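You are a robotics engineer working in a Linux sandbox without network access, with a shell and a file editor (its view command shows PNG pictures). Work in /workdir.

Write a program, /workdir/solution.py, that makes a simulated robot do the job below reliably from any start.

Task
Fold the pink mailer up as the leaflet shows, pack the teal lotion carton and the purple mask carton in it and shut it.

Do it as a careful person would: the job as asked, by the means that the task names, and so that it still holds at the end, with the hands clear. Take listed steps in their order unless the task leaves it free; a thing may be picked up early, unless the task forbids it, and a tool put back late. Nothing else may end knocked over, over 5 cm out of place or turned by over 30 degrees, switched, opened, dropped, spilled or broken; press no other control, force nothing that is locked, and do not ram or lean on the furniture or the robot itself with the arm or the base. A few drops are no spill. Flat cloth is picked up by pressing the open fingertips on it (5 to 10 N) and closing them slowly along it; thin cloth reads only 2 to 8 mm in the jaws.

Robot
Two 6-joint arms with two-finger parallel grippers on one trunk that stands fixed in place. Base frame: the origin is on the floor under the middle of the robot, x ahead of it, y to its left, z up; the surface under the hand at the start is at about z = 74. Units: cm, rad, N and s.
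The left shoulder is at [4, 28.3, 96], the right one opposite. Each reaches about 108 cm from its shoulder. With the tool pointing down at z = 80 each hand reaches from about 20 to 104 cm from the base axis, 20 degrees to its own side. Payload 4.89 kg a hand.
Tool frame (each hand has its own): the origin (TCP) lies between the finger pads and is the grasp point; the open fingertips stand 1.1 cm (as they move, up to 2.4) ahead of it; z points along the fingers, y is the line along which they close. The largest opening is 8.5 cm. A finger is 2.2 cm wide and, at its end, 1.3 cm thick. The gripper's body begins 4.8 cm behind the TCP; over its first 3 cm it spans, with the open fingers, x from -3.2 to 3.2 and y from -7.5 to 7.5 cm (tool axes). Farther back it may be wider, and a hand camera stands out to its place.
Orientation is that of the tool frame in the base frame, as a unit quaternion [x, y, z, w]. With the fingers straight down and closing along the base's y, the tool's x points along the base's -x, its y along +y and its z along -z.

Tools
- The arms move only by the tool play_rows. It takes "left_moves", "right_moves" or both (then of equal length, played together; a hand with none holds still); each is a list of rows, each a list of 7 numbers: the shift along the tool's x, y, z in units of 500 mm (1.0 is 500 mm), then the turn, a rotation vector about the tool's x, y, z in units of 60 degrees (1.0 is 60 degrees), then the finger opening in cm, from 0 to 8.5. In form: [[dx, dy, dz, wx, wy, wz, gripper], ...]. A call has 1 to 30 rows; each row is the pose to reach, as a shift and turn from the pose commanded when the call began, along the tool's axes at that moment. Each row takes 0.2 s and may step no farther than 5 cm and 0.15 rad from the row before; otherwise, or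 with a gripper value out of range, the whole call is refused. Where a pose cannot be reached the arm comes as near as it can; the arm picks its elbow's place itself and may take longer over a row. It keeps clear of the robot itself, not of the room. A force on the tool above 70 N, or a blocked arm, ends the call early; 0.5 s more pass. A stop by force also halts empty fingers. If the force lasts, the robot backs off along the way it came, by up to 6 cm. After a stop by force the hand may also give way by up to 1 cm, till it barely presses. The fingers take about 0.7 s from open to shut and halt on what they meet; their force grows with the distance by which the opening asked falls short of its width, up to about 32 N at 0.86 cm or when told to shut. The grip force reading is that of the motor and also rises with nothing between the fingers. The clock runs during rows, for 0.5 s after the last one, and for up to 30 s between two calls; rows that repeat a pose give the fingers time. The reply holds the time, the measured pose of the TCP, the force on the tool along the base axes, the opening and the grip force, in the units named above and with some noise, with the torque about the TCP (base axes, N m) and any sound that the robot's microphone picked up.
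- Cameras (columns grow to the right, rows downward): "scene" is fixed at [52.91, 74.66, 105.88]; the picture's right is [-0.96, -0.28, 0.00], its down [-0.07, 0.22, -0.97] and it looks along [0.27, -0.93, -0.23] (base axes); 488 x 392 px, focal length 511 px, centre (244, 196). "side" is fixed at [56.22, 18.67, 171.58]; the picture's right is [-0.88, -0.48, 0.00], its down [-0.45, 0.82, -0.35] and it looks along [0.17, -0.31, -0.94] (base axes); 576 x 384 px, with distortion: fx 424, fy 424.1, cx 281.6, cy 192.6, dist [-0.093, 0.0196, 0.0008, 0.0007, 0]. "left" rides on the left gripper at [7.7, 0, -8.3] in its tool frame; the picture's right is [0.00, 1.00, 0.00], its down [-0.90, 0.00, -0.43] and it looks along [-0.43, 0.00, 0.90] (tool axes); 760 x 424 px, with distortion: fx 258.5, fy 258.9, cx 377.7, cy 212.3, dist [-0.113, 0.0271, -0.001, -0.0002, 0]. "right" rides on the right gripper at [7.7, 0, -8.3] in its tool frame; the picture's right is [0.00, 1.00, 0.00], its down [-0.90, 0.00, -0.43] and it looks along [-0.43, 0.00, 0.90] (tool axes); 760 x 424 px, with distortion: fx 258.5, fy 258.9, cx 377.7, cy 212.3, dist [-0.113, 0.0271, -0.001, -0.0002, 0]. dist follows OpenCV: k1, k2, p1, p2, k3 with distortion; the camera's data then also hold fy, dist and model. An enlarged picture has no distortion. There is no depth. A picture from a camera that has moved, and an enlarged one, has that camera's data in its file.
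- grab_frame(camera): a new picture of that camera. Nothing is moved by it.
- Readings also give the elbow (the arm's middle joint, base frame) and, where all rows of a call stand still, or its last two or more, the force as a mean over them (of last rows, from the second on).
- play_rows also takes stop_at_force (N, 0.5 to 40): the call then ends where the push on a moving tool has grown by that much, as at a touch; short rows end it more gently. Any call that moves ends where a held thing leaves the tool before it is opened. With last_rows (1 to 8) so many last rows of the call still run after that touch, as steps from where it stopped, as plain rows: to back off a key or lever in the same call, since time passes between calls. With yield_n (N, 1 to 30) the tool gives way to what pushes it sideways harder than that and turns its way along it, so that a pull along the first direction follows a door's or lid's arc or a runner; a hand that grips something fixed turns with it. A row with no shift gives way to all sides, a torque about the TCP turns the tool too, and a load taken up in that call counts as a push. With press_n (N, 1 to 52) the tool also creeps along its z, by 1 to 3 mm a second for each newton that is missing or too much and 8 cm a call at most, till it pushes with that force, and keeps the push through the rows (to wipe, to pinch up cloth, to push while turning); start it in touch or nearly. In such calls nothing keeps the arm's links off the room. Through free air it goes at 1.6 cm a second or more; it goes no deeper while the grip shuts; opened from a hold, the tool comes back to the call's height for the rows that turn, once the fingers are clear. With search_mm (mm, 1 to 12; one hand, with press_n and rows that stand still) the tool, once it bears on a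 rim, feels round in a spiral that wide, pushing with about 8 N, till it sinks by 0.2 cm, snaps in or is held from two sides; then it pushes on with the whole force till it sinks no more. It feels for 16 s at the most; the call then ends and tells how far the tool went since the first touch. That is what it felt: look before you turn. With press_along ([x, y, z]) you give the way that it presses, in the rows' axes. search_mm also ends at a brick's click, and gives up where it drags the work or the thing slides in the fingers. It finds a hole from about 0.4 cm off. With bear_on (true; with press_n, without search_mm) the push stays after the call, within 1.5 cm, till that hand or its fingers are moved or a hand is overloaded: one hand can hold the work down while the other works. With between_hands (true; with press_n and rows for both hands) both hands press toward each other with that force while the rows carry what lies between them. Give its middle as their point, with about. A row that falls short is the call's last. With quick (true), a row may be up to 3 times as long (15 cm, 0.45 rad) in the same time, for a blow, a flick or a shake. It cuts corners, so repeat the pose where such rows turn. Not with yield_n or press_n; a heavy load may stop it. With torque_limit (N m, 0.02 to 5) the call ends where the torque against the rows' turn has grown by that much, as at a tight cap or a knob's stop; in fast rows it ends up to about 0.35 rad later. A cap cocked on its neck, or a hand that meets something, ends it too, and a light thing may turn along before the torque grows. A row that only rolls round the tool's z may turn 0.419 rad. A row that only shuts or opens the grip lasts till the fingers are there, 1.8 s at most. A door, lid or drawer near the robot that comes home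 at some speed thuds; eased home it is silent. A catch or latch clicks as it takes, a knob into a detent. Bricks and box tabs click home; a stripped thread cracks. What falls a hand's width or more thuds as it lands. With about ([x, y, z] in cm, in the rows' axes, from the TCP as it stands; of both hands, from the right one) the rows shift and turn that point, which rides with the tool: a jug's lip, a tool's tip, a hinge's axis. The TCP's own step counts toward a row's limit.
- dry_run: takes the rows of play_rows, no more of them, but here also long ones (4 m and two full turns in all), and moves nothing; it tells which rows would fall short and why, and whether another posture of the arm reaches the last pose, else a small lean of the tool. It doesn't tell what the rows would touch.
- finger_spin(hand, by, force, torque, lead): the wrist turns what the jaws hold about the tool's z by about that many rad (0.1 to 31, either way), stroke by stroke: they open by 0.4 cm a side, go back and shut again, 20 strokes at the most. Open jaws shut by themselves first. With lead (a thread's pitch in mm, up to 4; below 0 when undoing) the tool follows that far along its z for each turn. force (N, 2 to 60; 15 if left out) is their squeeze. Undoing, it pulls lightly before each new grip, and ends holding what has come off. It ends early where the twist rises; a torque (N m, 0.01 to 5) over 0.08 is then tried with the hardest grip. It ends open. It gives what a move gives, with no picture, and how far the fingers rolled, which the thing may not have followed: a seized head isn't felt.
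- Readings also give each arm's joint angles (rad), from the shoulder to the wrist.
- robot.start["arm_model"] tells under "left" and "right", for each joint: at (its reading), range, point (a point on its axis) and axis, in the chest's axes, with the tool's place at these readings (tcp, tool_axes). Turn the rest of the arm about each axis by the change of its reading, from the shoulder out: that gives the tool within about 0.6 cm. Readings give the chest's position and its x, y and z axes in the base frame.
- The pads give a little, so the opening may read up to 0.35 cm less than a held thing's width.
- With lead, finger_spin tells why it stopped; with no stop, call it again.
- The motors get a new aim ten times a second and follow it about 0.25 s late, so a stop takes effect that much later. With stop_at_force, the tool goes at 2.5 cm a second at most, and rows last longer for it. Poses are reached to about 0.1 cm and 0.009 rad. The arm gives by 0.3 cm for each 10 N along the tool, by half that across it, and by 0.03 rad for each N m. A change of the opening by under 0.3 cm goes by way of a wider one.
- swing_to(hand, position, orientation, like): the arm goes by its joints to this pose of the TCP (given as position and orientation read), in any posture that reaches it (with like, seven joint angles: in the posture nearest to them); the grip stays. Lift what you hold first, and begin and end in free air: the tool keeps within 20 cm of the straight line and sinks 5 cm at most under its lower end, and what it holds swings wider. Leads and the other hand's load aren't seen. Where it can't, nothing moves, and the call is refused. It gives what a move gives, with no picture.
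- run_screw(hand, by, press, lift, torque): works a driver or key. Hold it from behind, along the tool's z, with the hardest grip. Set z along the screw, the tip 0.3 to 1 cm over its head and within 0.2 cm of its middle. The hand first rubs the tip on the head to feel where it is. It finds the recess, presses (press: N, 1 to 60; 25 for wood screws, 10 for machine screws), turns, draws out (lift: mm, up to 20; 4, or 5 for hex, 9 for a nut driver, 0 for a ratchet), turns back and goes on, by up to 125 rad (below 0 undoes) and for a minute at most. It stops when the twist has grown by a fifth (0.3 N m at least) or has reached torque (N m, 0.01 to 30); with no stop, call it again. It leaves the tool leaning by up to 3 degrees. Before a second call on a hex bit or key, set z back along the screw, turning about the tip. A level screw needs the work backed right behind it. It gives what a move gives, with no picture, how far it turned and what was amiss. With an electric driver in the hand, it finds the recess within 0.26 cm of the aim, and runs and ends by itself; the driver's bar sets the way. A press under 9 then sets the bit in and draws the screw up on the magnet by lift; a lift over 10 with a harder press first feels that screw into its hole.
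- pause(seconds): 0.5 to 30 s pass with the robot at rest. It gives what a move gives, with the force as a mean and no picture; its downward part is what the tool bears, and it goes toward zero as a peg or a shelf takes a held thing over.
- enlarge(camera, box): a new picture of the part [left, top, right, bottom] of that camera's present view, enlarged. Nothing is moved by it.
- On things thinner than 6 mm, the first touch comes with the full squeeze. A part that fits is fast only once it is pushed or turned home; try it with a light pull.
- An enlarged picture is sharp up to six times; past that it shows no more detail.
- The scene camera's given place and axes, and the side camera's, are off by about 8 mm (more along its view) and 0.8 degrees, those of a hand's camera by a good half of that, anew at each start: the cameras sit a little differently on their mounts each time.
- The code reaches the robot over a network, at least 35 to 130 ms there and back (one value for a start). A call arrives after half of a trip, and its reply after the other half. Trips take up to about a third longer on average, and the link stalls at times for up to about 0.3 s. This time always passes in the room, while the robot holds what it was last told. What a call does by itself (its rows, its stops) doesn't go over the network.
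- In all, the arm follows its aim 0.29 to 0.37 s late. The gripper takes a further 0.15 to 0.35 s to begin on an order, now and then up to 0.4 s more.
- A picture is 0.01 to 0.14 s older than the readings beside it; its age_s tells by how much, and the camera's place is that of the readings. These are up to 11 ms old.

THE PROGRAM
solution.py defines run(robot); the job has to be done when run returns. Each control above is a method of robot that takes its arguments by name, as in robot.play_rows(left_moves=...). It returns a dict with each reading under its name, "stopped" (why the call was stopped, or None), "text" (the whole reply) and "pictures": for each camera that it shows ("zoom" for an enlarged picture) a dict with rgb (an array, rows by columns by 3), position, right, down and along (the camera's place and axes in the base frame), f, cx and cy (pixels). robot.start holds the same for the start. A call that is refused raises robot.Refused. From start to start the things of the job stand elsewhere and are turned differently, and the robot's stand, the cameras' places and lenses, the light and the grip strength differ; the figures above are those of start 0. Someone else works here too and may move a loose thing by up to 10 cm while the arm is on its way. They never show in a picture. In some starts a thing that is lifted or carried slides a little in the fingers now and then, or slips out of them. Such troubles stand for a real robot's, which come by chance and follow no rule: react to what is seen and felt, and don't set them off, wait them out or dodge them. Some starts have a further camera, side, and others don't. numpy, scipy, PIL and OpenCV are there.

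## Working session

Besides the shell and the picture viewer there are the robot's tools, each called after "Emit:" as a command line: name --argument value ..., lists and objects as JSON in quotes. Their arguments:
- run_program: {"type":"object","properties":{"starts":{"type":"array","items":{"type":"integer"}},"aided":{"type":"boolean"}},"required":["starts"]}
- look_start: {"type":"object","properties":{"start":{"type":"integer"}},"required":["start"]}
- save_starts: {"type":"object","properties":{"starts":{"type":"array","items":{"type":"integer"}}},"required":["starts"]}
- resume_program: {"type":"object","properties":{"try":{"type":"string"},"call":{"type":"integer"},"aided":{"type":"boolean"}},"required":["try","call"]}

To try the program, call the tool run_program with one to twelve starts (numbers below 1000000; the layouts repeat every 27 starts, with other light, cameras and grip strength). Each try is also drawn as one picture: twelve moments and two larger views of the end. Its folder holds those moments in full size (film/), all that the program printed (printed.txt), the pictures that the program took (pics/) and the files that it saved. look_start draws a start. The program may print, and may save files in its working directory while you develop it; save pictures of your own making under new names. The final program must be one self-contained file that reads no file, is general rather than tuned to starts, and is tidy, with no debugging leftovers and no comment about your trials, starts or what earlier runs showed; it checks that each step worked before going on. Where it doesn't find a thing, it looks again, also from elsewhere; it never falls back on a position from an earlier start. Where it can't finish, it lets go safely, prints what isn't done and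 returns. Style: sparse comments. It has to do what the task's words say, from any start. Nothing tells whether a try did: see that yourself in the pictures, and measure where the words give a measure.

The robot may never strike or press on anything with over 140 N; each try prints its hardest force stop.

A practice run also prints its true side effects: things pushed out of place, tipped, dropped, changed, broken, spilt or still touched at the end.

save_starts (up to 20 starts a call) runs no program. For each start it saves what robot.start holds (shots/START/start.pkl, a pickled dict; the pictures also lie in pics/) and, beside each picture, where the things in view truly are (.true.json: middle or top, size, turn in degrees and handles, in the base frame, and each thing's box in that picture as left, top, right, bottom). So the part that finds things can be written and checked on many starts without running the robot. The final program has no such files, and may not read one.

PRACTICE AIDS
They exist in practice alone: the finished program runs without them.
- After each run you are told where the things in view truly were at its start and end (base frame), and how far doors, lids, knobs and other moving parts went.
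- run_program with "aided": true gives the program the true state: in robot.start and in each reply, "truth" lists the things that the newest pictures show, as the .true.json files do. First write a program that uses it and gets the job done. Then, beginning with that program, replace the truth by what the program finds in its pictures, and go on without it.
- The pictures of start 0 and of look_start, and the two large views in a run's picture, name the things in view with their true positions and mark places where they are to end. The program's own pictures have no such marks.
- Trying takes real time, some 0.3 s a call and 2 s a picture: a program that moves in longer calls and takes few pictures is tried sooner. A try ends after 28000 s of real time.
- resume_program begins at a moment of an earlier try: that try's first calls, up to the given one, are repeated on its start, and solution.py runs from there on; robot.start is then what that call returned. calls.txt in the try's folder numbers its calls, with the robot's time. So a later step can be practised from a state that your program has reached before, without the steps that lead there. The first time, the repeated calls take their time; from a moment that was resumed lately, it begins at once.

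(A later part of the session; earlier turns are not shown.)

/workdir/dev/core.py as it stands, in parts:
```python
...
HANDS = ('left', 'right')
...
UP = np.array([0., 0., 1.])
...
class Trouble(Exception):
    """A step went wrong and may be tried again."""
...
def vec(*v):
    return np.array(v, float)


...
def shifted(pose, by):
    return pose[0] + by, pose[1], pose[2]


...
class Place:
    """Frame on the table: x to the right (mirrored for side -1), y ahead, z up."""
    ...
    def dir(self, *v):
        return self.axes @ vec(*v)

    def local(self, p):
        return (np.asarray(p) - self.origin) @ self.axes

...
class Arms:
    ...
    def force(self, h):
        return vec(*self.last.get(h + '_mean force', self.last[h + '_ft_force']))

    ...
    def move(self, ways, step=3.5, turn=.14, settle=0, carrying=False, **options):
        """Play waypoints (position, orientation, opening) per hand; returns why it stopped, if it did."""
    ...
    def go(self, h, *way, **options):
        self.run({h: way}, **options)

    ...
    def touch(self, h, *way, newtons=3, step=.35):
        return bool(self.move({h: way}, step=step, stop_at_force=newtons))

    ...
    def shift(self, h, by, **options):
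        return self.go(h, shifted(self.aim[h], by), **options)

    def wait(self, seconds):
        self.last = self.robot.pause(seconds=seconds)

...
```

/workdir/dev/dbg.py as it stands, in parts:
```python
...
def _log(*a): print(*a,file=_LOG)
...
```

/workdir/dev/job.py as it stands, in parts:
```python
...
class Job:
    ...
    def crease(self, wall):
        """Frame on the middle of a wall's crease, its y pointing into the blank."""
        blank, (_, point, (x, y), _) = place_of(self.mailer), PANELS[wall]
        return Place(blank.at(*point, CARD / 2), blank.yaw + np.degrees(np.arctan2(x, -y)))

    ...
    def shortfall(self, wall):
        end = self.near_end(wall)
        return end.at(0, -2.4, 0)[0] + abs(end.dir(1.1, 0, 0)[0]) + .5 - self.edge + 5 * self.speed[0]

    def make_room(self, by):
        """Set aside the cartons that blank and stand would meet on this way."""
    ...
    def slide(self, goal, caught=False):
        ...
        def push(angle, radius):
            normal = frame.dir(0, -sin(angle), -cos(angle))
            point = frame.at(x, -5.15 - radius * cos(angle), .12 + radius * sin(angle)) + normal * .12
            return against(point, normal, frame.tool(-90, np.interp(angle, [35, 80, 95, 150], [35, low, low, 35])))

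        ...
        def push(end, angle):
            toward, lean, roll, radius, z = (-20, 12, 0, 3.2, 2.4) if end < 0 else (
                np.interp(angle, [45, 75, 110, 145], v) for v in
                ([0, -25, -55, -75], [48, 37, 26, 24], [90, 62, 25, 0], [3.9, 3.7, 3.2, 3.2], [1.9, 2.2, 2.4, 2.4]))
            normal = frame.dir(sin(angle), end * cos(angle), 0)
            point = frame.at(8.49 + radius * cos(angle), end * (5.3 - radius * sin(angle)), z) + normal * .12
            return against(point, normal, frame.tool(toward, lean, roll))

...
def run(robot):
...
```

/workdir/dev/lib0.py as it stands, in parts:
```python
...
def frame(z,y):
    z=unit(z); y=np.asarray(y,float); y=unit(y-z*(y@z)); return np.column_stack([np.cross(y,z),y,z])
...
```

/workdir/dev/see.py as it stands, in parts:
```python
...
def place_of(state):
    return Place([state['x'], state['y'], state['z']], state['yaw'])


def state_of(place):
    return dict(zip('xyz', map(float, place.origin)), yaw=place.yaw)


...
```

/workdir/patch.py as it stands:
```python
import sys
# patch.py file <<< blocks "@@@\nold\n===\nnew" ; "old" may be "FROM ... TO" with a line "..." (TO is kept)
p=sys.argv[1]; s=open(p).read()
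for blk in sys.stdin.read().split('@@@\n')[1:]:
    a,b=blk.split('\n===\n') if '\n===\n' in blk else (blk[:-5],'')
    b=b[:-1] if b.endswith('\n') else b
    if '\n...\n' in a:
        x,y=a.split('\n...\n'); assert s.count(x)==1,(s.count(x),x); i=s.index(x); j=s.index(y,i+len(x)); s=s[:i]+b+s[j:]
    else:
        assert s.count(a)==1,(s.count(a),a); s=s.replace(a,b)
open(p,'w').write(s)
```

```bash
cd /workdir && grep -n -B3 -A42 'def strain' dev/job_v66.py | cut -c1-200 | grep -v _log; awk '/NOTE lever/{n++} n==3' runs/066_start4/log.txt | head -18 | sed -E 's/([0-9])\. /\1 /g; s/\.\]/]/g; s/ +/ /g' | cut -c1-150
```

```text
496-                    return shifted(pose, by)
497-        raise Trouble('the leaflet is out of reach')
498-
499:    def strain(self, along, slant, twists=(), dwells=()):
500-        """Draw the held wall back while the free hand stops the board, turned to within this slant of the pull."""
501-        arms, holder, hand = self.arms, HAND[self.grasp.side], HAND[-self.grasp.side]
502-        ahead, way = place_of(self.leaflet).dir(0, 1, 0), unit((self.catch_point() - self.grasp.origin) * [1, 1, 0])
503-        square = np.degrees(np.arcsin(np.cross(ahead, way)[2]))
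504-        goals = [square - np.clip(square, -slant, slant)] + [square + k * np.sign(square) for k in twists]
505-        pose = self.reach_board(along, (0, *goals[-2:], *goals[1:2]))
506-        catch, held, limit, dwells = self.catch_point(), shifted(arms.aim[holder], .3 * UP), min(max(self.catch()[1], 1) + 5.5, 10), list(dwells)
507-        arms.go(hand, shifted(pose, 6 * UP - ahead), shifted(pose, -1.2 * ahead))
508-        arms.touch(hand, shifted(pose, 1.5 * ahead), step=.5)
509-        stop, turn, drawn, step, phase, pulls = arms.aim[hand], 0, 0, 1.4, 0, []
510-        while len(pulls) < 30 and drawn < limit and (phase < len(goals) or dwells):
511-            goal = goals[min(phase, len(goals) - 1)]
512-            turn, drawn = turn + np.clip(goal - turn, -8, 8), drawn + step
513-            stopped = arms.move({holder: [shifted(held, -drawn * way)], hand: [swung(stop, catch, UP, turn)]}, step=.7, turn=.1, settle=2)
514-            pulls.append(arms.force(holder) @ way)
516-            if stopped or arms.opening(holder) > .7:
517-                self.strength = np.clip(pulls[-1], self.strength - 8, self.strength - 2).clip(30)
518-            if stopped or not .1 < arms.opening(holder) < 1.3 or len(pulls) > 2 and max(pulls[-2:]) < 5:
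519-                break
520-            wanted = min(self.strength, 44 + 5 * phase if twists else 99, pulls[-1] if arms.opening(holder) > .6 else 99)
521-            if 0 < phase < len(goals) and abs(arms.last[hand + '_moment'][2]) > .036 * pulls[-1] > .9:
522-                goals[phase] = goal = turn
523-            if turn == goal and (pulls[-1] > wanted - 5 or twists and (phase or len(pulls) > 6)):
524-                phase += 1
525-                if dwells:
526-                    arms.wait(dwells.pop())
527-            step = np.clip((wanted - arms.force(holder) @ way) / 16, -.6, 1.1 if pulls[-1] < 22 else .9 if twists else .45)
529-        by, ahead = (max(arms.force(holder) @ way, 0) / 16 * way + arms.aim[holder][0] - held[0]) * [1, 1, 0], rz(turn) @ ahead
530-        arms.go(holder, shifted(held, by), step=1)
531-        arms.go(hand, shifted(arms.aim[hand], -1.2 * ahead), shifted(arms.aim[hand], 7 * UP - ahead), step=2)
532-        self.grasp = Place(self.grasp.origin + by, self.grasp.yaw, self.grasp.side)
533-        self.mailer.update(state_of(Place(place_of(self.mailer).origin + by, self.mailer['yaw'])))
534-        self.leaflet.update(state_of(Place(catch + rz(turn * .6) @ (place_of(self.leaflet).origin - catch), self.leaflet['yaw'] + turn * .6)))
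535-
536-    def work_loose(self, wall, levers):
537-        """Twisting walks the card out; under the stand's corner it only creeps; a hooked tab needs leverage."""
538-        (along, depth), (x, y) = self.catch(), self.under_stand()
539-        if wall != 'front' and depth < .4:
540-            tab = place_of(self.leaflet).local(self.crease(wall).at(0, 37, 0))[0]
541-            lever = -self.grasp.side * next(levers)
 NOTE lever -3.7 19
#166 dry reach_board:1049 right_moves every row is in reach
#167 t266 draw_by:1025 l[56.4 3.5 77.5] lF[-1 0 0]g0.27 rF[-0 -0 0]g8.54 | [70.3, -3.1, 74.2] -15 t0 lo=5 rt=2 lt=7 li=87 
#168 t267 pinch:1287 l[56.4 3.5 77.5] lF[-0 0 -0]g0.27 rF[-0 0 0]g8.54 | [70.3, -3.1, 74.2] -15 t0 lo=5 rt=2 lt=7 li=86 
#169 t268 seat:1015 l[56.5 3.5 76.9] lF[ 0 -1 1]g0.27 rF[ 0 -0 0]g8.54 | [70.4, -3.1, 74.2] -15 t0 lo=1 rt=2 lt=8 li=90 
#170 t270 strain:1064 r[ 85.4 -26.3 76.7] lF[-0 1 0]g0.27 rF[-0 0 0]g8.54 | [70.4, -3.1, 74.2] -15 t0 lo=1 rt=1 lt=8 ri=3 li=90 
#171 t271 strain:1065 r[ 85.5 -26.5 76.6] lF[ 1 -0 0]g0.32 rF[ 1 -1 -0]g8.54 | [70.5, -3.1, 74.2] -15 t0 lo=2 rt=2 lt=8 ri=3 li=89 STOP stopped in row
#172 t273 strain:1070 l[55.5 3.7 77.4] r[ 85.3 -26.4 76.8] lF[ 8 -5 -0]g0.32 rF[-7 4 5]g8.56 | [69.7, -2.6, 74.3] -14 t1 lo=2 lt=6 ri=4 li=88 
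 PULL 0 0:0.8 P9,-8,2,5 g0.32 M0.1 A-3 
#173 t275 strain:1070 l[54.7 3.7 77.4] r[ 85.1 -26.2 77.1] lF[ 15 -10 -0]g0.35 rF[-15 8 9]g8.56 | [69.0, -2.3, 74.4] -13 t1 lo=2 lt=6 ri=5 li=88 
 PULL 0 0:1.4 P17,-16,3,9 g0.35 M0.3 A-5 
#174 t276 strain:1070 l[53.9 3.7 77.4] r[ 84.9 -25.9 77.1] lF[ 24 -16 -1]g0.35 rF[-22 12 11]g8.56 | [68.3, -2.1, 74.4] -12 t1 lo=1 lt=6 ri=5 li=88 
 PULL 0 0:1.9 P27,-24,6,11 g0.35 M0.9 A-9 
#175 t278 strain:1070 l[53.6 3.8 77.6] r[ 84.7 -25.7 77 ] lF[ 30 -21 -1]g0.41 rF[-26 16 12]g8.56 | [68.1, -2.0, 74.5] -12 t1 lt=5 ri=5 li=88 
 PULL 0 0:1.9 P34,-29,9,12 g0.41 M1.0 A-12 
#176 t280 strain:1083 lF[ 29 -20 -1]g0.41 rF[-27 16 12]g8.56 | [68.1, -2.0, 74.5] -12 t1 lt=5 ri=5 li=88 
#177 t281 strain:1070 l[53.4 3.8 77.7] r[ 84.7 -25.7 77 ] lF[ 31 -21 -1]g0.41 rF[-28 17 12]g8.56 | [67.9, -2.0, 74.5] -11 t2 lt=4 ri=5 li=88 
 PULL 0 0:2.1 P36,-32,9,12 g0.41 M1.1 A-12 
```

```bash
cd /workdir && cp dev/job.py dev/job_v68.py && python3 patch.py dev/job.py <<'E'
@@@
        self.make_room(vec(-max(self.shortfall(wall), 0) - 3, 0, 0))
===
        def aside():
            y = self.crease(wall).origin[1] - self.spot.origin[1]
            return y - np.clip(y, -14, 14)

        self.make_room(vec(-max(self.shortfall(wall), 0) - 3, -aside(), 0))
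@@@
            self.slide(Place(blank.origin - vec(1.1 * self.shortfall(wall) + extra + 14 * max(self.speed[0], 0), 0, 0), blank.yaw), caught=True)
            self.leaflet['x'] += self.mailer['x'] - blank.origin[0]
===
            self.slide(Place(blank.origin - vec(1.1 * self.shortfall(wall) + extra + 14 * max(self.speed[0], 0), aside(), 0), blank.yaw), caught=True)
            self.leaflet.update(state_of(Place(place_of(self.leaflet).origin + place_of(self.mailer).origin - blank.origin, self.leaflet['yaw'])), z=self.top)
@@@
        held, aid, swing = (shifted(seated, -.65 * UP), 20, 4) if pressed else (shifted(seated, .3 * UP), 0, 8)
===
        held, aid, swing = (shifted(seated, -.65 * UP), 18, 4) if pressed else (shifted(seated, .3 * UP), 0, 8)
@@@
            turn, drawn = turn + twist, drawn + step
===
            turn, drawn = turn + twist, drawn + step
            if pressed and held[0][2] > seated[0][2] - 2.6:
                held = shifted(held, np.clip((arms.force(holder)[2] - 26) / 25, -.5, .3) * UP)
@@@
np.clip(pull - aid, self.strength - 8, self.strength - 2).clip(30)
===
np.clip(pull - aid - 3, self.strength - 22, self.strength - 2).clip(30)
@@@
65 - np.linalg.norm(arms.force(hand)))
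===
65 - max(np.linalg.norm(arms.force(h)) for h in HANDS))
@@@
        lever = hard and wall == 'front' and abs(skew) < 7
===
        lever = hard and abs(skew) < (7 if wall == 'front' else 4)
        hard &= lever or wall == 'front'
@@@
            along = np.clip(board.local(place.origin)[0] - 12.5 * side, -19, 19)
===
            along = np.clip(board.local(place.origin)[0] - (12.5 if wall == 'front' else 19) * side, -18.5, 18.5)
@@@
        stopped = arms.move({h: [shifted(w[0], -.75 * UP)] for h, w in zip(HANDS, ways)}, step=.4, settle=1)
...
        arms.run({h: [shifted(arms.aim[h], rise * UP) for rise in (.75, 1.5, 2.8, 11)] for h in HANDS})
===
        ways, done, self.seen = {h: [shifted(p, -.75 * UP) for p in w] for h, w in zip(HANDS, ways)}, 0, arms.last['time'] + 2
        for _ in range(6 if caught else 2):
            stopped = (arms.move({h: w[done:done + 1] for h, w in ways.items()}, step=.4, settle=1)
                       or arms.move({h: w[done + 1:] for h, w in ways.items()}, step=1.5 if caught else .8, settle=1))
            done = np.argmin([np.linalg.norm(p[0] - arms.aim['left'][0]) + np.linalg.norm(q[0] - arms.aim['right'][0]) for p, q in zip(*ways.values())])
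            _log('  TEXT', stopped)
            if not stopped or 'force' not in stopped or done == len(way) - 1:
                break
        self.mailer.update(state_of(way[done]))

@@@
        start = shifted(push(1, -30), frame.dir(0, 2, 0))
...
        arms.shift(hand, frame.dir(2.3, 0, 0))
===
        def sweep(end):
            """Fold the ear well over; if it jams, begin again a little higher."""
            start = shifted(push(end, -30), frame.dir(0, 2 * end, 0))
            for rise in (0, .5, 1):
                if not arms.touch(hand, *[shifted(push(end, a), rise * UP) for a in np.linspace(-30, 158, 13)], newtons=15, step=.8):
                    break
                arms.go(hand, shifted(arms.aim[hand], frame.dir(2.5, 0, 0)), step=1)
                arms.go(hand, shifted(arms.aim[hand], frame.dir(0, -2 * (end > 0), 7)), shifted(start, frame.dir(0, -5 * (end > 0), 7 * (end < 0))), start, step=2.5)
            else:
                raise Trouble('an ear is jammed')
            arms.wait(5)
            arms.go(hand, *[push(end, a) for a in (140, 120, 100, 80)], step=.45)

        start = shifted(push(1, -30), frame.dir(0, 2, 0))
        outside = shifted(start, frame.dir(6, 0, 1))
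        arms.go(hand, shifted(outside, frame.dir(4, -6, 6)), outside, start, step=2.5)
        sweep(1)

@@@
        arms.go(hand, *[push(-1, a) for a in np.linspace(-30, 158, 13)], step=.8)
        arms.wait(5)
        arms.go(hand, *[push(-1, a) for a in (140, 120, 100, 80)], step=.45)
===
        sweep(-1)
E
grep -n -A42 'def fold_ears' dev/job.py | cut -c1-170
```

```text
850:    def fold_ears(self, frame):
851-        arms, hand = self.arms, HAND[frame.side]
852-
853-        def push(end, angle):
854-            toward, lean, roll, radius, z = (-20, 12, 0, 3.2, 2.4) if end < 0 else (
855-                np.interp(angle, [45, 75, 110, 145], v) for v in
856-                ([0, -25, -55, -75], [48, 37, 26, 24], [90, 62, 25, 0], [3.9, 3.7, 3.2, 3.2], [1.9, 2.2, 2.4, 2.4]))
857-            normal = frame.dir(sin(angle), end * cos(angle), 0)
858-            point = frame.at(8.49 + radius * cos(angle), end * (5.3 - radius * sin(angle)), z) + normal * .12
859-            return against(point, normal, frame.tool(toward, lean, roll))
860-
861-        def sweep(end):
862-            """Fold the ear well over; if it jams, begin again a little higher."""
863-            start = shifted(push(end, -30), frame.dir(0, 2 * end, 0))
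864-            for rise in (0, .5, 1):
865-                if not arms.touch(hand, *[shifted(push(end, a), rise * UP) for a in np.linspace(-30, 158, 13)], newtons=15, step=.8):
866-                    break
867-                arms.go(hand, shifted(arms.aim[hand], frame.dir(2.5, 0, 0)), step=1)
868-                arms.go(hand, shifted(arms.aim[hand], frame.dir(0, -2 * (end > 0), 7)), shifted(start, frame.dir(0, -5 * (end > 0), 7 * (end < 0))), start, step=2.5)
869-            else:
870-                raise Trouble('an ear is jammed')
871-            arms.wait(5)
872-            arms.go(hand, *[push(end, a) for a in (140, 120, 100, 80)], step=.45)
873-
874-        start = shifted(push(1, -30), frame.dir(0, 2, 0))
875-        outside = shifted(start, frame.dir(6, 0, 1))
876-        arms.go(hand, shifted(outside, frame.dir(4, -6, 6)), outside, start, step=2.5)
877-        sweep(1)
878-        arms.shift(hand, frame.dir(2.3, 0, 0))
879-        start = shifted(push(-1, -30), frame.dir(0, -2, 0))
880-        arms.go(hand, shifted(arms.aim[hand], frame.dir(0, -2, 7)), shifted(start, 7 * UP), start, step=2.5)
881-        sweep(-1)
882-        arms.go(hand, shifted(arms.aim[hand], frame.dir(1.5, 0, 0)), shifted(arms.aim[hand], frame.dir(3.5, 0, 7)), step=2)
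883-
884-    def turn_ears_in(self, side):
885-        def fold():
886-            self.fold_ears(self.hold_front(side))
887-            self.let_go(HAND[-side])
888-
889-        def folded():
890-            self.locate(*[on_side(side, {'front ear': a, 'back ear': b}) for a in (85, 20) for b in (85, 20)])
891-            return min(self.mailer[f'{HAND[side]} {wall} ear'] for wall in ('front', 'back')) > 60
892-
```

```bash
cd /workdir && wc -l dev/*.py && cat mk.sh && sed -n 330,700p dev/job.py
```

```text
     6 dev/aid.py
   229 dev/core.py
    83 dev/dbg.py
    27 dev/e1.py
    14 dev/e2.py
    39 dev/e3.py
    17 dev/e4.py
    37 dev/e5.py
    28 dev/e6.py
    41 dev/e7.py
    33 dev/e8.py
    26 dev/e9.py
  1359 dev/fallback_053.py
  1126 dev/job.py
   755 dev/job_v44.py
   812 dev/job_v47.py
   818 dev/job_v53.py
   885 dev/job_v54.py
   942 dev/job_v58.py
   958 dev/job_v59.py
   993 dev/job_v60.py
  1019 dev/job_v61.py
  1031 dev/job_v62.py
  1017 dev/job_v63.py
  1084 dev/job_v65.py
  1062 dev/job_v66.py
  1129 dev/job_v67.py
  1105 dev/job_v68.py
    23 dev/kin.py
    76 dev/lib0.py
    12 dev/main.py
    18 dev/p1.py
    14 dev/s1.py
    10 dev/s2.py
   327 dev/see.py
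   320 dev/see_v53.py
   311 dev/steps.py
   311 dev/steps_old.py
     6 dev/x1.py
    24 dev/x10.py
    14 dev/x2.py
    59 dev/x3.py
    56 dev/x4.py
    65 dev/x5.py
    47 dev/x6.py
    61 dev/x7.py
    82 dev/x8.py
    98 dev/x9.py
 18609 total
#!/bin/bash
# mk.sh FIRST LAST [job.pkl] -> debug build ; mk.sh final
cd /workdir
if [ "$1" = final ]; then cat dev/core.py dev/see.py dev/job.py | grep -v "^ *_log(" > solution.py; else
cat dev/core.py dev/see.py dev/job.py dev/dbg.py > solution.py
python3 - "$@" >> solution.py <<'P'
import sys,zlib
import os; a=sys.argv; print(f'FIRST,LAST,MAXCALLS,MAXTIME={a[1]},{a[2]},{os.environ.get("N",900)},{os.environ.get("T",9999)}')
print('import zlib; RESUME=zlib.decompress(%r)'%zlib.compress(open(a[3],'rb').read()) if len(a)>3 else 'RESUME=None')
P
fi
python3 -m py_compile solution.py
        view, = self.look(hand)
        self.stand_by(frame.side)
        x, y = np.meshgrid(np.arange(-7.75, 8, .5), np.arange(-4.75, 5, .5))
        opening = box.origin + np.dstack([x, y, 0 * x + 6.2]) @ box.axes.T
        return sample(view.colours[carton.colour][0], view.project(opening)).sum() / 4 > 6

    def pack(self, carton):
        def packed():
            if self.is_inside(carton, self.locate()):
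                return True
            self.find_carton(carton, self.views)

        self.see_carton(carton, self.views, 14)
        self.persist(f'pack the {carton.name}', lambda: self.put_in(carton), packed, 4)
        del self.cartons[carton]

    # Freeing the blank from the leaflet's stand

    def under_stand(self):
        return place_of(self.leaflet).local(MAILER.rim(self.mailer)).T[:2]

    def hook(self):
        """Place on the stand of a side wall's tab that may hang behind the board while the wall itself is out."""
        for side in HAND:
            along, depth, _ = place_of(self.leaflet).local(place_of(self.mailer).at(21.55 * side, 0, 0))
            if self.mailer.get(HAND[-side] + ' inner') and abs(along) < LEAFLET.width / 2 + 1.2 and -1.4 < depth < 1:
                return along, depth

    def catch(self, beyond=-.5):
        """Where along the stand the blank reaches under it, and how deep."""
        if not self.leaflet:
            return None
        x, y = self.under_stand()
        under = (np.abs(x) < LEAFLET.width / 2) & (y > beyond)
        if self.hook() or not under.any():
            return self.hook()
        depth = y[under].max()
        ends = x[under & (y > min(.2, depth - .1)) & ((y < 1.2) | (np.abs(x) > LEAFLET.width / 2 - .7))]
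        middle = (ends.min() + ends.max()) / 2 if len(ends) else x[under].mean()
        return np.clip(x[under][y[under].argmax()], middle - 2, middle + 2), depth

    def catch_point(self):
        return place_of(self.leaflet).at(self.catch()[0], 0, 0)

    def crease(self, wall):
        """Frame on the middle of a wall's crease, its y pointing into the blank."""
        blank, (_, point, (x, y), _) = place_of(self.mailer), PANELS[wall]
        return Place(blank.at(*point, CARD / 2), blank.yaw + np.degrees(np.arctan2(x, -y)))

    def far_wall(self):
        def merit(crease):
            return crease.dir(0, 1, 0) @ (unit(self.catch_point() - crease.origin) + vec(.5, 0, 0))

        return max(HANDLES, key=lambda wall: merit(self.crease(wall)))

    def skew(self, wall):
        return wrap(self.leaflet['yaw'] - self.crease(wall).yaw)

    def handle(self, wall):
        """Point of the crease from which the pull is nearly square to the wall."""
        crease, half = self.crease(wall), HANDLES[wall]
        x, y, _ = crease.local(self.catch_point())
        slant = np.tan(np.radians(.3 * self.skew(wall)))
        low, high = (-half, half - 3.5) if slant > 0 else (3.5 - half, half)
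        return Place(crease.at(np.clip(x + y * slant, low, high), 0, 0), crease.yaw)

    def near_end(self, wall):
        crease = self.crease(wall)
        return Place(crease.at(-HANDLES[wall] * np.clip(8 * crease.dir(1, 0, 0)[0], -1, 1), 0, 0), crease.yaw)

    def see_both(self):
        bent = [{wall: angle} for wall in HANDLES if self.mailer.get(wall) for angle in (55, 18)]
        self.locate(*bent)
        if not self.see_leaflet(self.views):
            self.leaflet = None
            if not any(self.see_leaflet(self.tour(stops)) for stops in (SURVEY[:1], SECOND_SURVEY)):
                self.leaflet = dict(self.home)
                raise Trouble('the leaflet is not seen')

    def track(self, point):
        """A caught blank may creep by itself: look again and note how fast this point of it goes."""
        before, then = point(), self.seen
        if self.see_mailer(self.look(), good=.4):
            self.speed = (point() - before) / (self.seen - then + .5)
        if np.linalg.norm(self.speed) > 1.3:
            self.speed = np.zeros(3)
            raise Trouble('the mailer has moved')

    def shortfall(self, wall):
        end = self.near_end(wall)
        return end.at(0, -2.4, 0)[0] + abs(end.dir(1.1, 0, 0)[0]) + .5 - self.edge + 5 * self.speed[0]

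    def make_room(self, by):
        """Set aside the cartons that blank and stand would meet on this way."""
        x, y = Plan.local(place_of(self.leaflet))
        both = Plan.cover(MAILER, self.mailer) | (np.abs(x) < LEAFLET.width / 2 + 2) & (y > -4) & (y < LEAFLET.depth)
        swept = np.any([np.roll(both, (2 * t * by[1::-1]).astype(int), (0, 1)) for t in np.linspace(0, 1, 16)], axis=0)
        for carton, state in list(self.cartons.items()):
            if swept[Plan.cover(carton, state)].any():
                self.set_aside(carton, Plan.distance(swept) < 3)

    def draw_out(self, wall):
        """Slide the blank, and the stand with it, until the wall overhangs the table."""
        def aside():
            y = self.crease(wall).origin[1] - self.spot.origin[1]
            return y - np.clip(y, -14, 14)

        self.make_room(vec(-max(self.shortfall(wall), 0) - 3, -aside(), 0))
        for extra in range(3, 11):
            _log('  NOTE draw', wall, self.catch() and round(self.shortfall(wall), 1), self.speed[:2])
            if not self.catch() or self.shortfall(wall) < 0:
                return
            blank = place_of(self.mailer)
            self.slide(Place(blank.origin - vec(1.1 * self.shortfall(wall) + extra + 14 * max(self.speed[0], 0), aside(), 0), blank.yaw), caught=True)
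            self.leaflet.update(state_of(Place(place_of(self.leaflet).origin + place_of(self.mailer).origin - blank.origin, self.leaflet['yaw'])), z=self.top)
            if self.speed[0] > .25 and self.shortfall(wall) < -3:
                return
            self.see_both()
        raise Trouble('the blank does not slide')

    def take_wall(self, wall, side):
        """Bend the overhanging wall upright and seat the fingertips in its crease, where it cannot pull out."""
        arms, hand = self.arms, HAND[side]
        arms.go(hand, shifted(on_wall(self.near_end(wall).on(side), 3, .2, 50, OPEN), 9 * UP + 3 * self.speed), step=4.5, settle=1)
        self.track(lambda: self.crease(wall).origin)
        frame = Place(self.near_end(wall).origin + 4 * self.speed, self.crease(wall).yaw, side)
        out = max(-.4, (frame.origin[0] + abs(frame.dir(1.1, 0, 0)[0]) + .4 - self.edge) / frame.dir(0, 1, 0)[0] - 3.4)
        if out > 1.1:
            raise Trouble('the blank has crept back onto the table')
        self.mailer[wall] = 100
        arms.go(hand, on_wall(frame, 3, .2, 50, OPEN))
        arms.go(hand, on_wall(frame, out, .2, 50, OPEN), on_wall(frame, out + .2, 1.5, 50, 7.5), on_wall(frame, 1.2, 1.9, 50), step=.7, settle=2)
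        arms.grip(hand, SHUT)
        seat = Place(np.maximum(frame.origin, [self.edge + 2.5, -99, 0]), frame.yaw, side)
        arms.go(hand, on_wall(frame, 0, 3.4, 90), on_wall(seat, 0, 3.4, 90), step=1, turn=.1)
        self.pinch(hand)
        arms.go(hand, on_wall(seat, 0, 3.4, 90, .9), on_wall(seat, 0, 3.4, 90, .9), on_wall(seat, 0, -.15, 90, .9), step=.5, settle=2)
        self.seat(seat)
        self.move_both(seat.origin - self.near_end(wall).origin)

    def retake_wall(self, frame):
        """Take the raised wall anew, from above or from elsewhere along its crease."""
        arms, hand, wide = self.arms, HAND[frame.side], on_wall(frame, .7, .6, 85, 8)
        across, _, height = frame.local(arms.fingertips(hand))
        arms.go(hand, shifted(wide, frame.dir(across, 0, 0) if height < 3 else 8 * UP), settle=3)
        arms.go(hand, wide, on_wall(frame, 0, .2, 90), step=1.5, settle=1)
        self.seat(frame)

    def seat(self, frame):
        self.pinch(HAND[frame.side])
        self.arms.go(HAND[frame.side], on_wall(frame, 0, -.1 if frame.origin[0] > self.edge + 1 else .3, 100), turn=.1)
        self.grasp = frame

    def move_both(self, by):
        for state in (self.mailer, self.leaflet):
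            state.update(x=state['x'] + by[0], y=state['y'] + by[1])

    def draw_by(self, distance):
        """Move the held blank, and the stand with it, toward the robot."""
        frame = Place(self.grasp.origin - vec(distance, 0, 0), self.grasp.yaw, self.grasp.side)
        self.arms.go(HAND[frame.side], on_wall(self.grasp, 0, .4, 100), on_wall(frame, 0, .4, 100), step=1.2)
        self.seat(frame)

    def watch(self, along):
        """Look at blank and stand while one hand holds the wall."""
        arms, side = self.arms, -self.grasp.side
        board = place_of(self.leaflet).on(side)
        beside = 13 + max(board.local(self.grasp.origin)[0], side * along)
        for back in (13, 22):
            pose = tip(board.at(beside + back - 13, -back, 5 + back), board.tool(-35, 28), OPEN)
            if arms.move({HAND[side]: [pose]}, settle=2):
                arms.wait(.5)
            arms.aim[HAND[side]] = (*arms.pose(HAND[side]), OPEN)
            views = self.look(HAND[side])
            if self.see_mailer(views, good=.4) and self.see_leaflet(views):
                return
        raise Trouble('the blank and the stand are not both seen')

    def reach_board(self, along, turns, grip, advance):
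        """Pose of the free hand on the board; first moves the work to where that is in reach."""
        side = -self.grasp.side
        for nearer in np.arange(min(self.grasp.origin[0] - self.edge - 2.5, 0), 15, 1.2):
            for lean, twist, height in BOARD_POSES[1::-1] if self.mailer.get('front') else BOARD_POSES:
                pose, by = on_board(self.leaflet, along, height, lean, twist * side, grip), vec(-nearer, 0, 0)
                if self.arms.reaches(HAND[side], *[shifted(swung(pose, self.catch_point(), UP, t), by + advance) for t in turns]):
                    if abs(nearer) > .5:
                        self.draw_by(nearer)
                        self.move_both(by)
                    return shifted(pose, by)
        raise Trouble('the leaflet is out of reach')

    def strain(self, along, way, turns, hard, grip=OPEN):
        """Draw blank and stand apart along this way while the hand on the board twists the stand through these turns.

        For a hard pull the holding hand presses on the table, which adds friction to its pinch, and the other hand advances.
        """
        arms, holder, hand = self.arms, HAND[self.grasp.side], HAND[-self.grasp.side]
        pose = self.reach_board(along, (0, min(turns), max(turns)), grip, (4.5 if hard else 1) * way)
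        ahead, catch, seated = place_of(self.leaflet).dir(0, 1, 0), self.catch_point(), arms.aim[holder]
        pressed, limit = hard and self.grasp.origin[0] > self.edge + 1, np.clip(self.catch()[1] + 5.5, 7, 8.5 if hard else 10)
        held, aid, swing = (shifted(seated, -.65 * UP), 18, 4) if pressed else (shifted(seated, .3 * UP), 0, 8)
        arms.go(hand, shifted(pose, 6 * UP - ahead), shifted(pose, -1.2 * ahead))
        arms.touch(hand, shifted(pose, 1.5 * ahead), step=.5)
        arms.go(holder, held, settle=1)
        stop, turn, drawn, step, phase, pulls = arms.aim[hand], 0, 0, 1.4, 0, []
        while len(pulls) < (50 if hard else 30) and drawn < limit and phase < len(turns):
            twist = np.clip(turns[phase] - turn, -swing, swing)
            turn, drawn = turn + twist, drawn + step
            if pressed and held[0][2] > seated[0][2] - 2.6:
                held = shifted(held, np.clip((arms.force(holder)[2] - 26) / 25, -.5, .3) * UP)
            stopped = arms.move({holder: [shifted(held, -drawn * way * (not pressed))],
                                 hand: [shifted(swung(stop, catch, UP, turn), drawn * way * pressed)]}, step=.7, turn=.1, settle=2)
            pull, gap = -arms.force(hand) @ way, arms.opening(holder)
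            pulls.append(pull)
            _log(f"  PULL {turn:.0f} {turn:.0f}:{drawn - pull / 16:.1f} P{pull:.0f},{arms.force(holder) @ way:.0f},{arms.force(hand) @ np.cross(UP, way):.0f},{arms.force(hand)[2]:.0f} g{gap:.2f} M{arms.last[hand + '_moment'][2]:.1f} A{arms.force(holder) @ np.cross(UP, way):.0f},{arms.force(holder)[2]:.0f}", stopped or '')
            if gap > .7:
                self.strength = np.clip(pull - aid - 3, self.strength - 22, self.strength - 2).clip(30)
            if stopped or not .1 < gap < 1.3 or len(pulls) > 2 and max(pulls[-2:]) < 5:
                break
            wanted = min(self.strength + aid, 62 if hard else 44 + 4 * phase, pull if gap > .6 else 99)
            jammed = phase and -arms.last[hand + '_moment'][2] * np.sign(twist) > .037 * pull > .9
            if jammed or abs(turn - turns[phase]) < .1 and (pull > wanted - 5 or phase and twist or len(pulls) > 6 + 4 * hard):
                phase += 1
                if hard and (jammed or not twist):
                    arms.wait(6)
            room = min(wanted + arms.force(hand) @ way, 65 - max(np.linalg.norm(arms.force(h)) for h in HANDS))
            step = np.clip(room / 18, -.6, 1.1 if pull < 22 else .5 if hard else .9)
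        _log(_snap(self, holder))
        slack = max(-arms.force(hand) @ way, 0) / 16 * way
        by = (slack + arms.aim[holder][0] - held[0]) * [1, 1, 0] * (not pressed)
        eased, ahead = shifted(arms.aim[hand], -slack * pressed), rz(turn) @ ahead
        arms.run({holder: [arms.aim[holder], shifted(seated, by)], hand: [eased]}, step=1)
        arms.go(hand, shifted(eased, -1.2 * ahead), shifted(eased, 7 * UP - ahead), step=2)
        self.grasp = Place(self.grasp.origin + by, self.grasp.yaw, self.grasp.side)
        self.mailer.update(state_of(Place(place_of(self.mailer).origin + by, self.mailer['yaw'])))
        self.leaflet.update(state_of(Place(catch + rz(turn * .6) @ (place_of(self.leaflet).origin - catch), self.leaflet['yaw'] + turn * .6)))

    def work_loose(self, wall, hard):
        """Twisting walks the card out; a flap must stay askew, and once it sits square in the joint it needs a long lever."""
        side, board, skew = self.grasp.side, place_of(self.leaflet), self.skew(wall)
        lever = hard and abs(skew) < (7 if wall == 'front' else 4)
        hard &= lever or wall == 'front'
        place = Place(self.crease(wall).at(-side * HANDLES[wall], 0, 0), self.crease(wall).yaw) if lever else self.handle(wall)
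        if not near(place, self.grasp, 2, 7) or not .15 < self.arms.opening(HAND[side]) < .6:
            self.retake_wall(place.on(side))
            _log('  NOTE regrip')
        _log('  NOTE', 'lever' if lever else 'hard' if hard else 'soft')
        if lever:
            along = np.clip(board.local(place.origin)[0] - (12.5 if wall == 'front' else 19) * side, -18.5, 18.5)
            return self.strain(along, unit((board.at(along, 0, 0) - place.origin) * [1, 1, 0]), (0, 0, 0), hard, SHUT)
        way = unit((self.catch_point() - self.grasp.origin) * [1, 1, 0])
        square = np.degrees(np.arcsin(np.cross(board.dir(0, 1, 0), way)[2]))
        swing = np.copysign(20 if self.hook() else 14, square)
        turns = square + vec(-np.clip(square, -11, 11), *(swing, -swing) * (5 if hard else 2), 0)
        if wall == 'front':
            turns = np.copysign(np.maximum((skew + turns) * np.sign(skew), 10), skew) - skew
        self.strain(np.clip(self.catch()[0], -15.5, 15.5), way, turns, hard)

    def pull_free(self):
        """One hand holds the blank by the wall opposite the catch while the other works the stand off it."""
        arms, wall = self.arms, next((wall for wall in HANDLES if self.mailer.get(wall)), self.far_wall())
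        raised = self.mailer.get(wall, 0) > 35
        if not raised:
            self.draw_out(wall)
        if not self.catch():
            return
        along, depths = self.catch()[0], []
        side = 1 if .8 * place_of(self.leaflet).at(along, -14, 0)[1] > self.handle(wall).origin[1] else -1
        if raised:
            self.retake_wall(self.handle(wall).on(side))
            self.mailer[wall] = 100
        else:
            self.take_wall(wall, side)
        while True:
            self.watch(along)
            _log('  NOTE held', HAND[side], 't', round(arms.last['time']), self.grasp.origin[:2].round(), self.crease(wall).local(self.grasp.origin)[:2].round(1), 'skew', round(self.skew(wall)), self.catch() and self.crease(wall).local(self.catch_point())[:2].round(1), 'str', round(self.strength))
            if not self.catch():
                break
            along, depth = self.catch()
            depths.append(depth)
            if len(depths) > 6 and min(depths[-6:]) > min(depths[:-6]) - .3:
                break
            self.work_loose(wall, hard=any(np.diff(depths) > -1.2))
        stuck = self.catch()
        if self.grasp.origin[0] < self.edge + 1:
            self.set_down()
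        arms.grip(HAND[side], 8)
        arms.shift(HAND[side], 12 * UP)
        if stuck:
            raise Defeat("the blank is stuck fast in the leaflet's stand")

    def set_down(self):
        """Bring the held blank back over the table, as far as the stand leaves room, and always far enough to lie there."""
        x, y = self.under_stand()
        room = 30 if self.catch() else -y[np.abs(x) < LEAFLET.width / 2 + 3].max(initial=-30) - 3.5
        by = max(min(self.edge + 2.5 - self.grasp.origin[0], room), self.edge + 4 - place_of(self.mailer).at(*MIDDLE)[0], 0)
        self.draw_by(-by)
        self.mailer['x'] += by

    def push_leaflet(self):
        ahead = place_of(self.leaflet).dir(0, 1, 0)
        now, goal = ([on_board(state, 13 * side, 4.5, 45) for side in HAND] for state in (self.leaflet, self.home))
        self.arms.both(*([shifted(pose, 8 * UP - 5 * ahead), shifted(pose, -2 * ahead)] for pose in now))
        self.arms.move({h: [a, shifted(b, -.5 * ahead)] for h, a, b in zip(HANDS, now, goal)}, step=1, stop_at_force=20)
        self.leaflet = {**self.home, 'x': (self.home['x'] + self.leaflet['x']) / 2}
        self.arms.both(*([shifted(self.arms.aim[h], by) for by in (-3 * ahead, 8 * UP - 8 * ahead)] for h in HANDS))

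    def flatten(self, wall):
        """One fingertip pins the blank while the other rocks down on the wall that served as a handle."""
        blank, overhang = place_of(self.mailer), self.edge - self.crease(wall).origin[0]
        if overhang > 1:
            return self.slide(Place(blank.origin + vec(overhang + 3, 0, 0), blank.yaw))
        frame = self.crease(wall).on(-1 if self.crease(wall).origin[1] > 0 else 1)
        arms, hand, flat = self.arms, HAND[frame.side], tip(frame.at(0, .8, -.35), frame.tool(0, 0, 90), 7.5)
        way = [swung(flat, frame.at(0, 5.2, 0), np.cross(frame.dir(0, -1, 0), UP), a) for a in (36, 24, 12, 0)]
        arms.go(hand, shifted(way[0], 10 * UP), shifted(way[0], 2 * UP))
        arms.go(hand, *way, step=.6, turn=.08)
        arms.wait(8)
        self.lift_off(hand)

    def free_blank(self):
        def seen(test):
            return lambda: self.see_both() or test()

        def back():
            return near(place_of(self.leaflet), place_of(self.home), 3.2, 12) or self.leaflet['x'] > self.home['x'] - 1

        if not self.catch():
            return
        try:
            self.persist('free the blank from the leaflet', self.pull_free, seen(lambda: not self.catch(.3)), 4)
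        finally:
            if not seen(back)():
                self.persist('put the leaflet back', self.push_leaflet, seen(back))
        for wall in HANDLES:
            if self.mailer.get(wall, 0) > 30:
                self.persist('flatten the blank', lambda: self.flatten(wall), seen(lambda: self.mailer[wall] < 30), 4)

    # Moving the mailer

    def plan_stroke(self, blank, goal, haste=1):
        """Largest part of the way to the goal that two fingertips pressed on the blank can slide it."""
        start, end, turn = blank.at(*MIDDLE), goal.at(*MIDDLE), wrap(goal.yaw - blank.yaw)
        if np.linalg.norm(end - start) > 5 and abs(turn) > 15:
            turn = 0.
        best = None
        for part in np.linspace(1, .1, 10):
            if abs(turn * part) > 62:
                continue
            way = []
            for t in np.linspace(0, part, 9):
                yaw = blank.yaw + turn * t
                way.append(Place(start + (end - start) * t - rz(yaw) @ MIDDLE, yaw))
            tracks = [np.array([w.at(x, y, CARD) for w in way]) for x, y in PRESS_POINTS]
            tracks = [t for t in tracks if t[:, 0].min() > self.edge + 2.5 and t[:, 0].max() < max(self.edge + 30, 86)]
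            for a in [t for t in tracks if all(within_reach(-1, p) for p in t)]:
                for b in [t for t in tracks if all(within_reach(1, p) for p in t)]:
                    span = np.linalg.norm(a[0] - b[0])
                    score = part ** haste * min(span, 34) ** 1.5 + .01 * span
                    if (a - b)[:, 1].min() > 15 and (best is None or score > best[0]):
                        best = score, way, (a, b), turn * part
        if best is None:
            raise Trouble('the blank is out of reach')
        return best[1:]

    def slide(self, goal, caught=False):
        arms, blank = self.arms, place_of(self.mailer)
        way, tracks, turn = self.plan_stroke(blank, goal, 3 if caught else 1)
        ways = []
        for side, track in zip(HAND, tracks):
            rolls = np.linspace(-turn / 2, turn / 2, len(track)) * side
```

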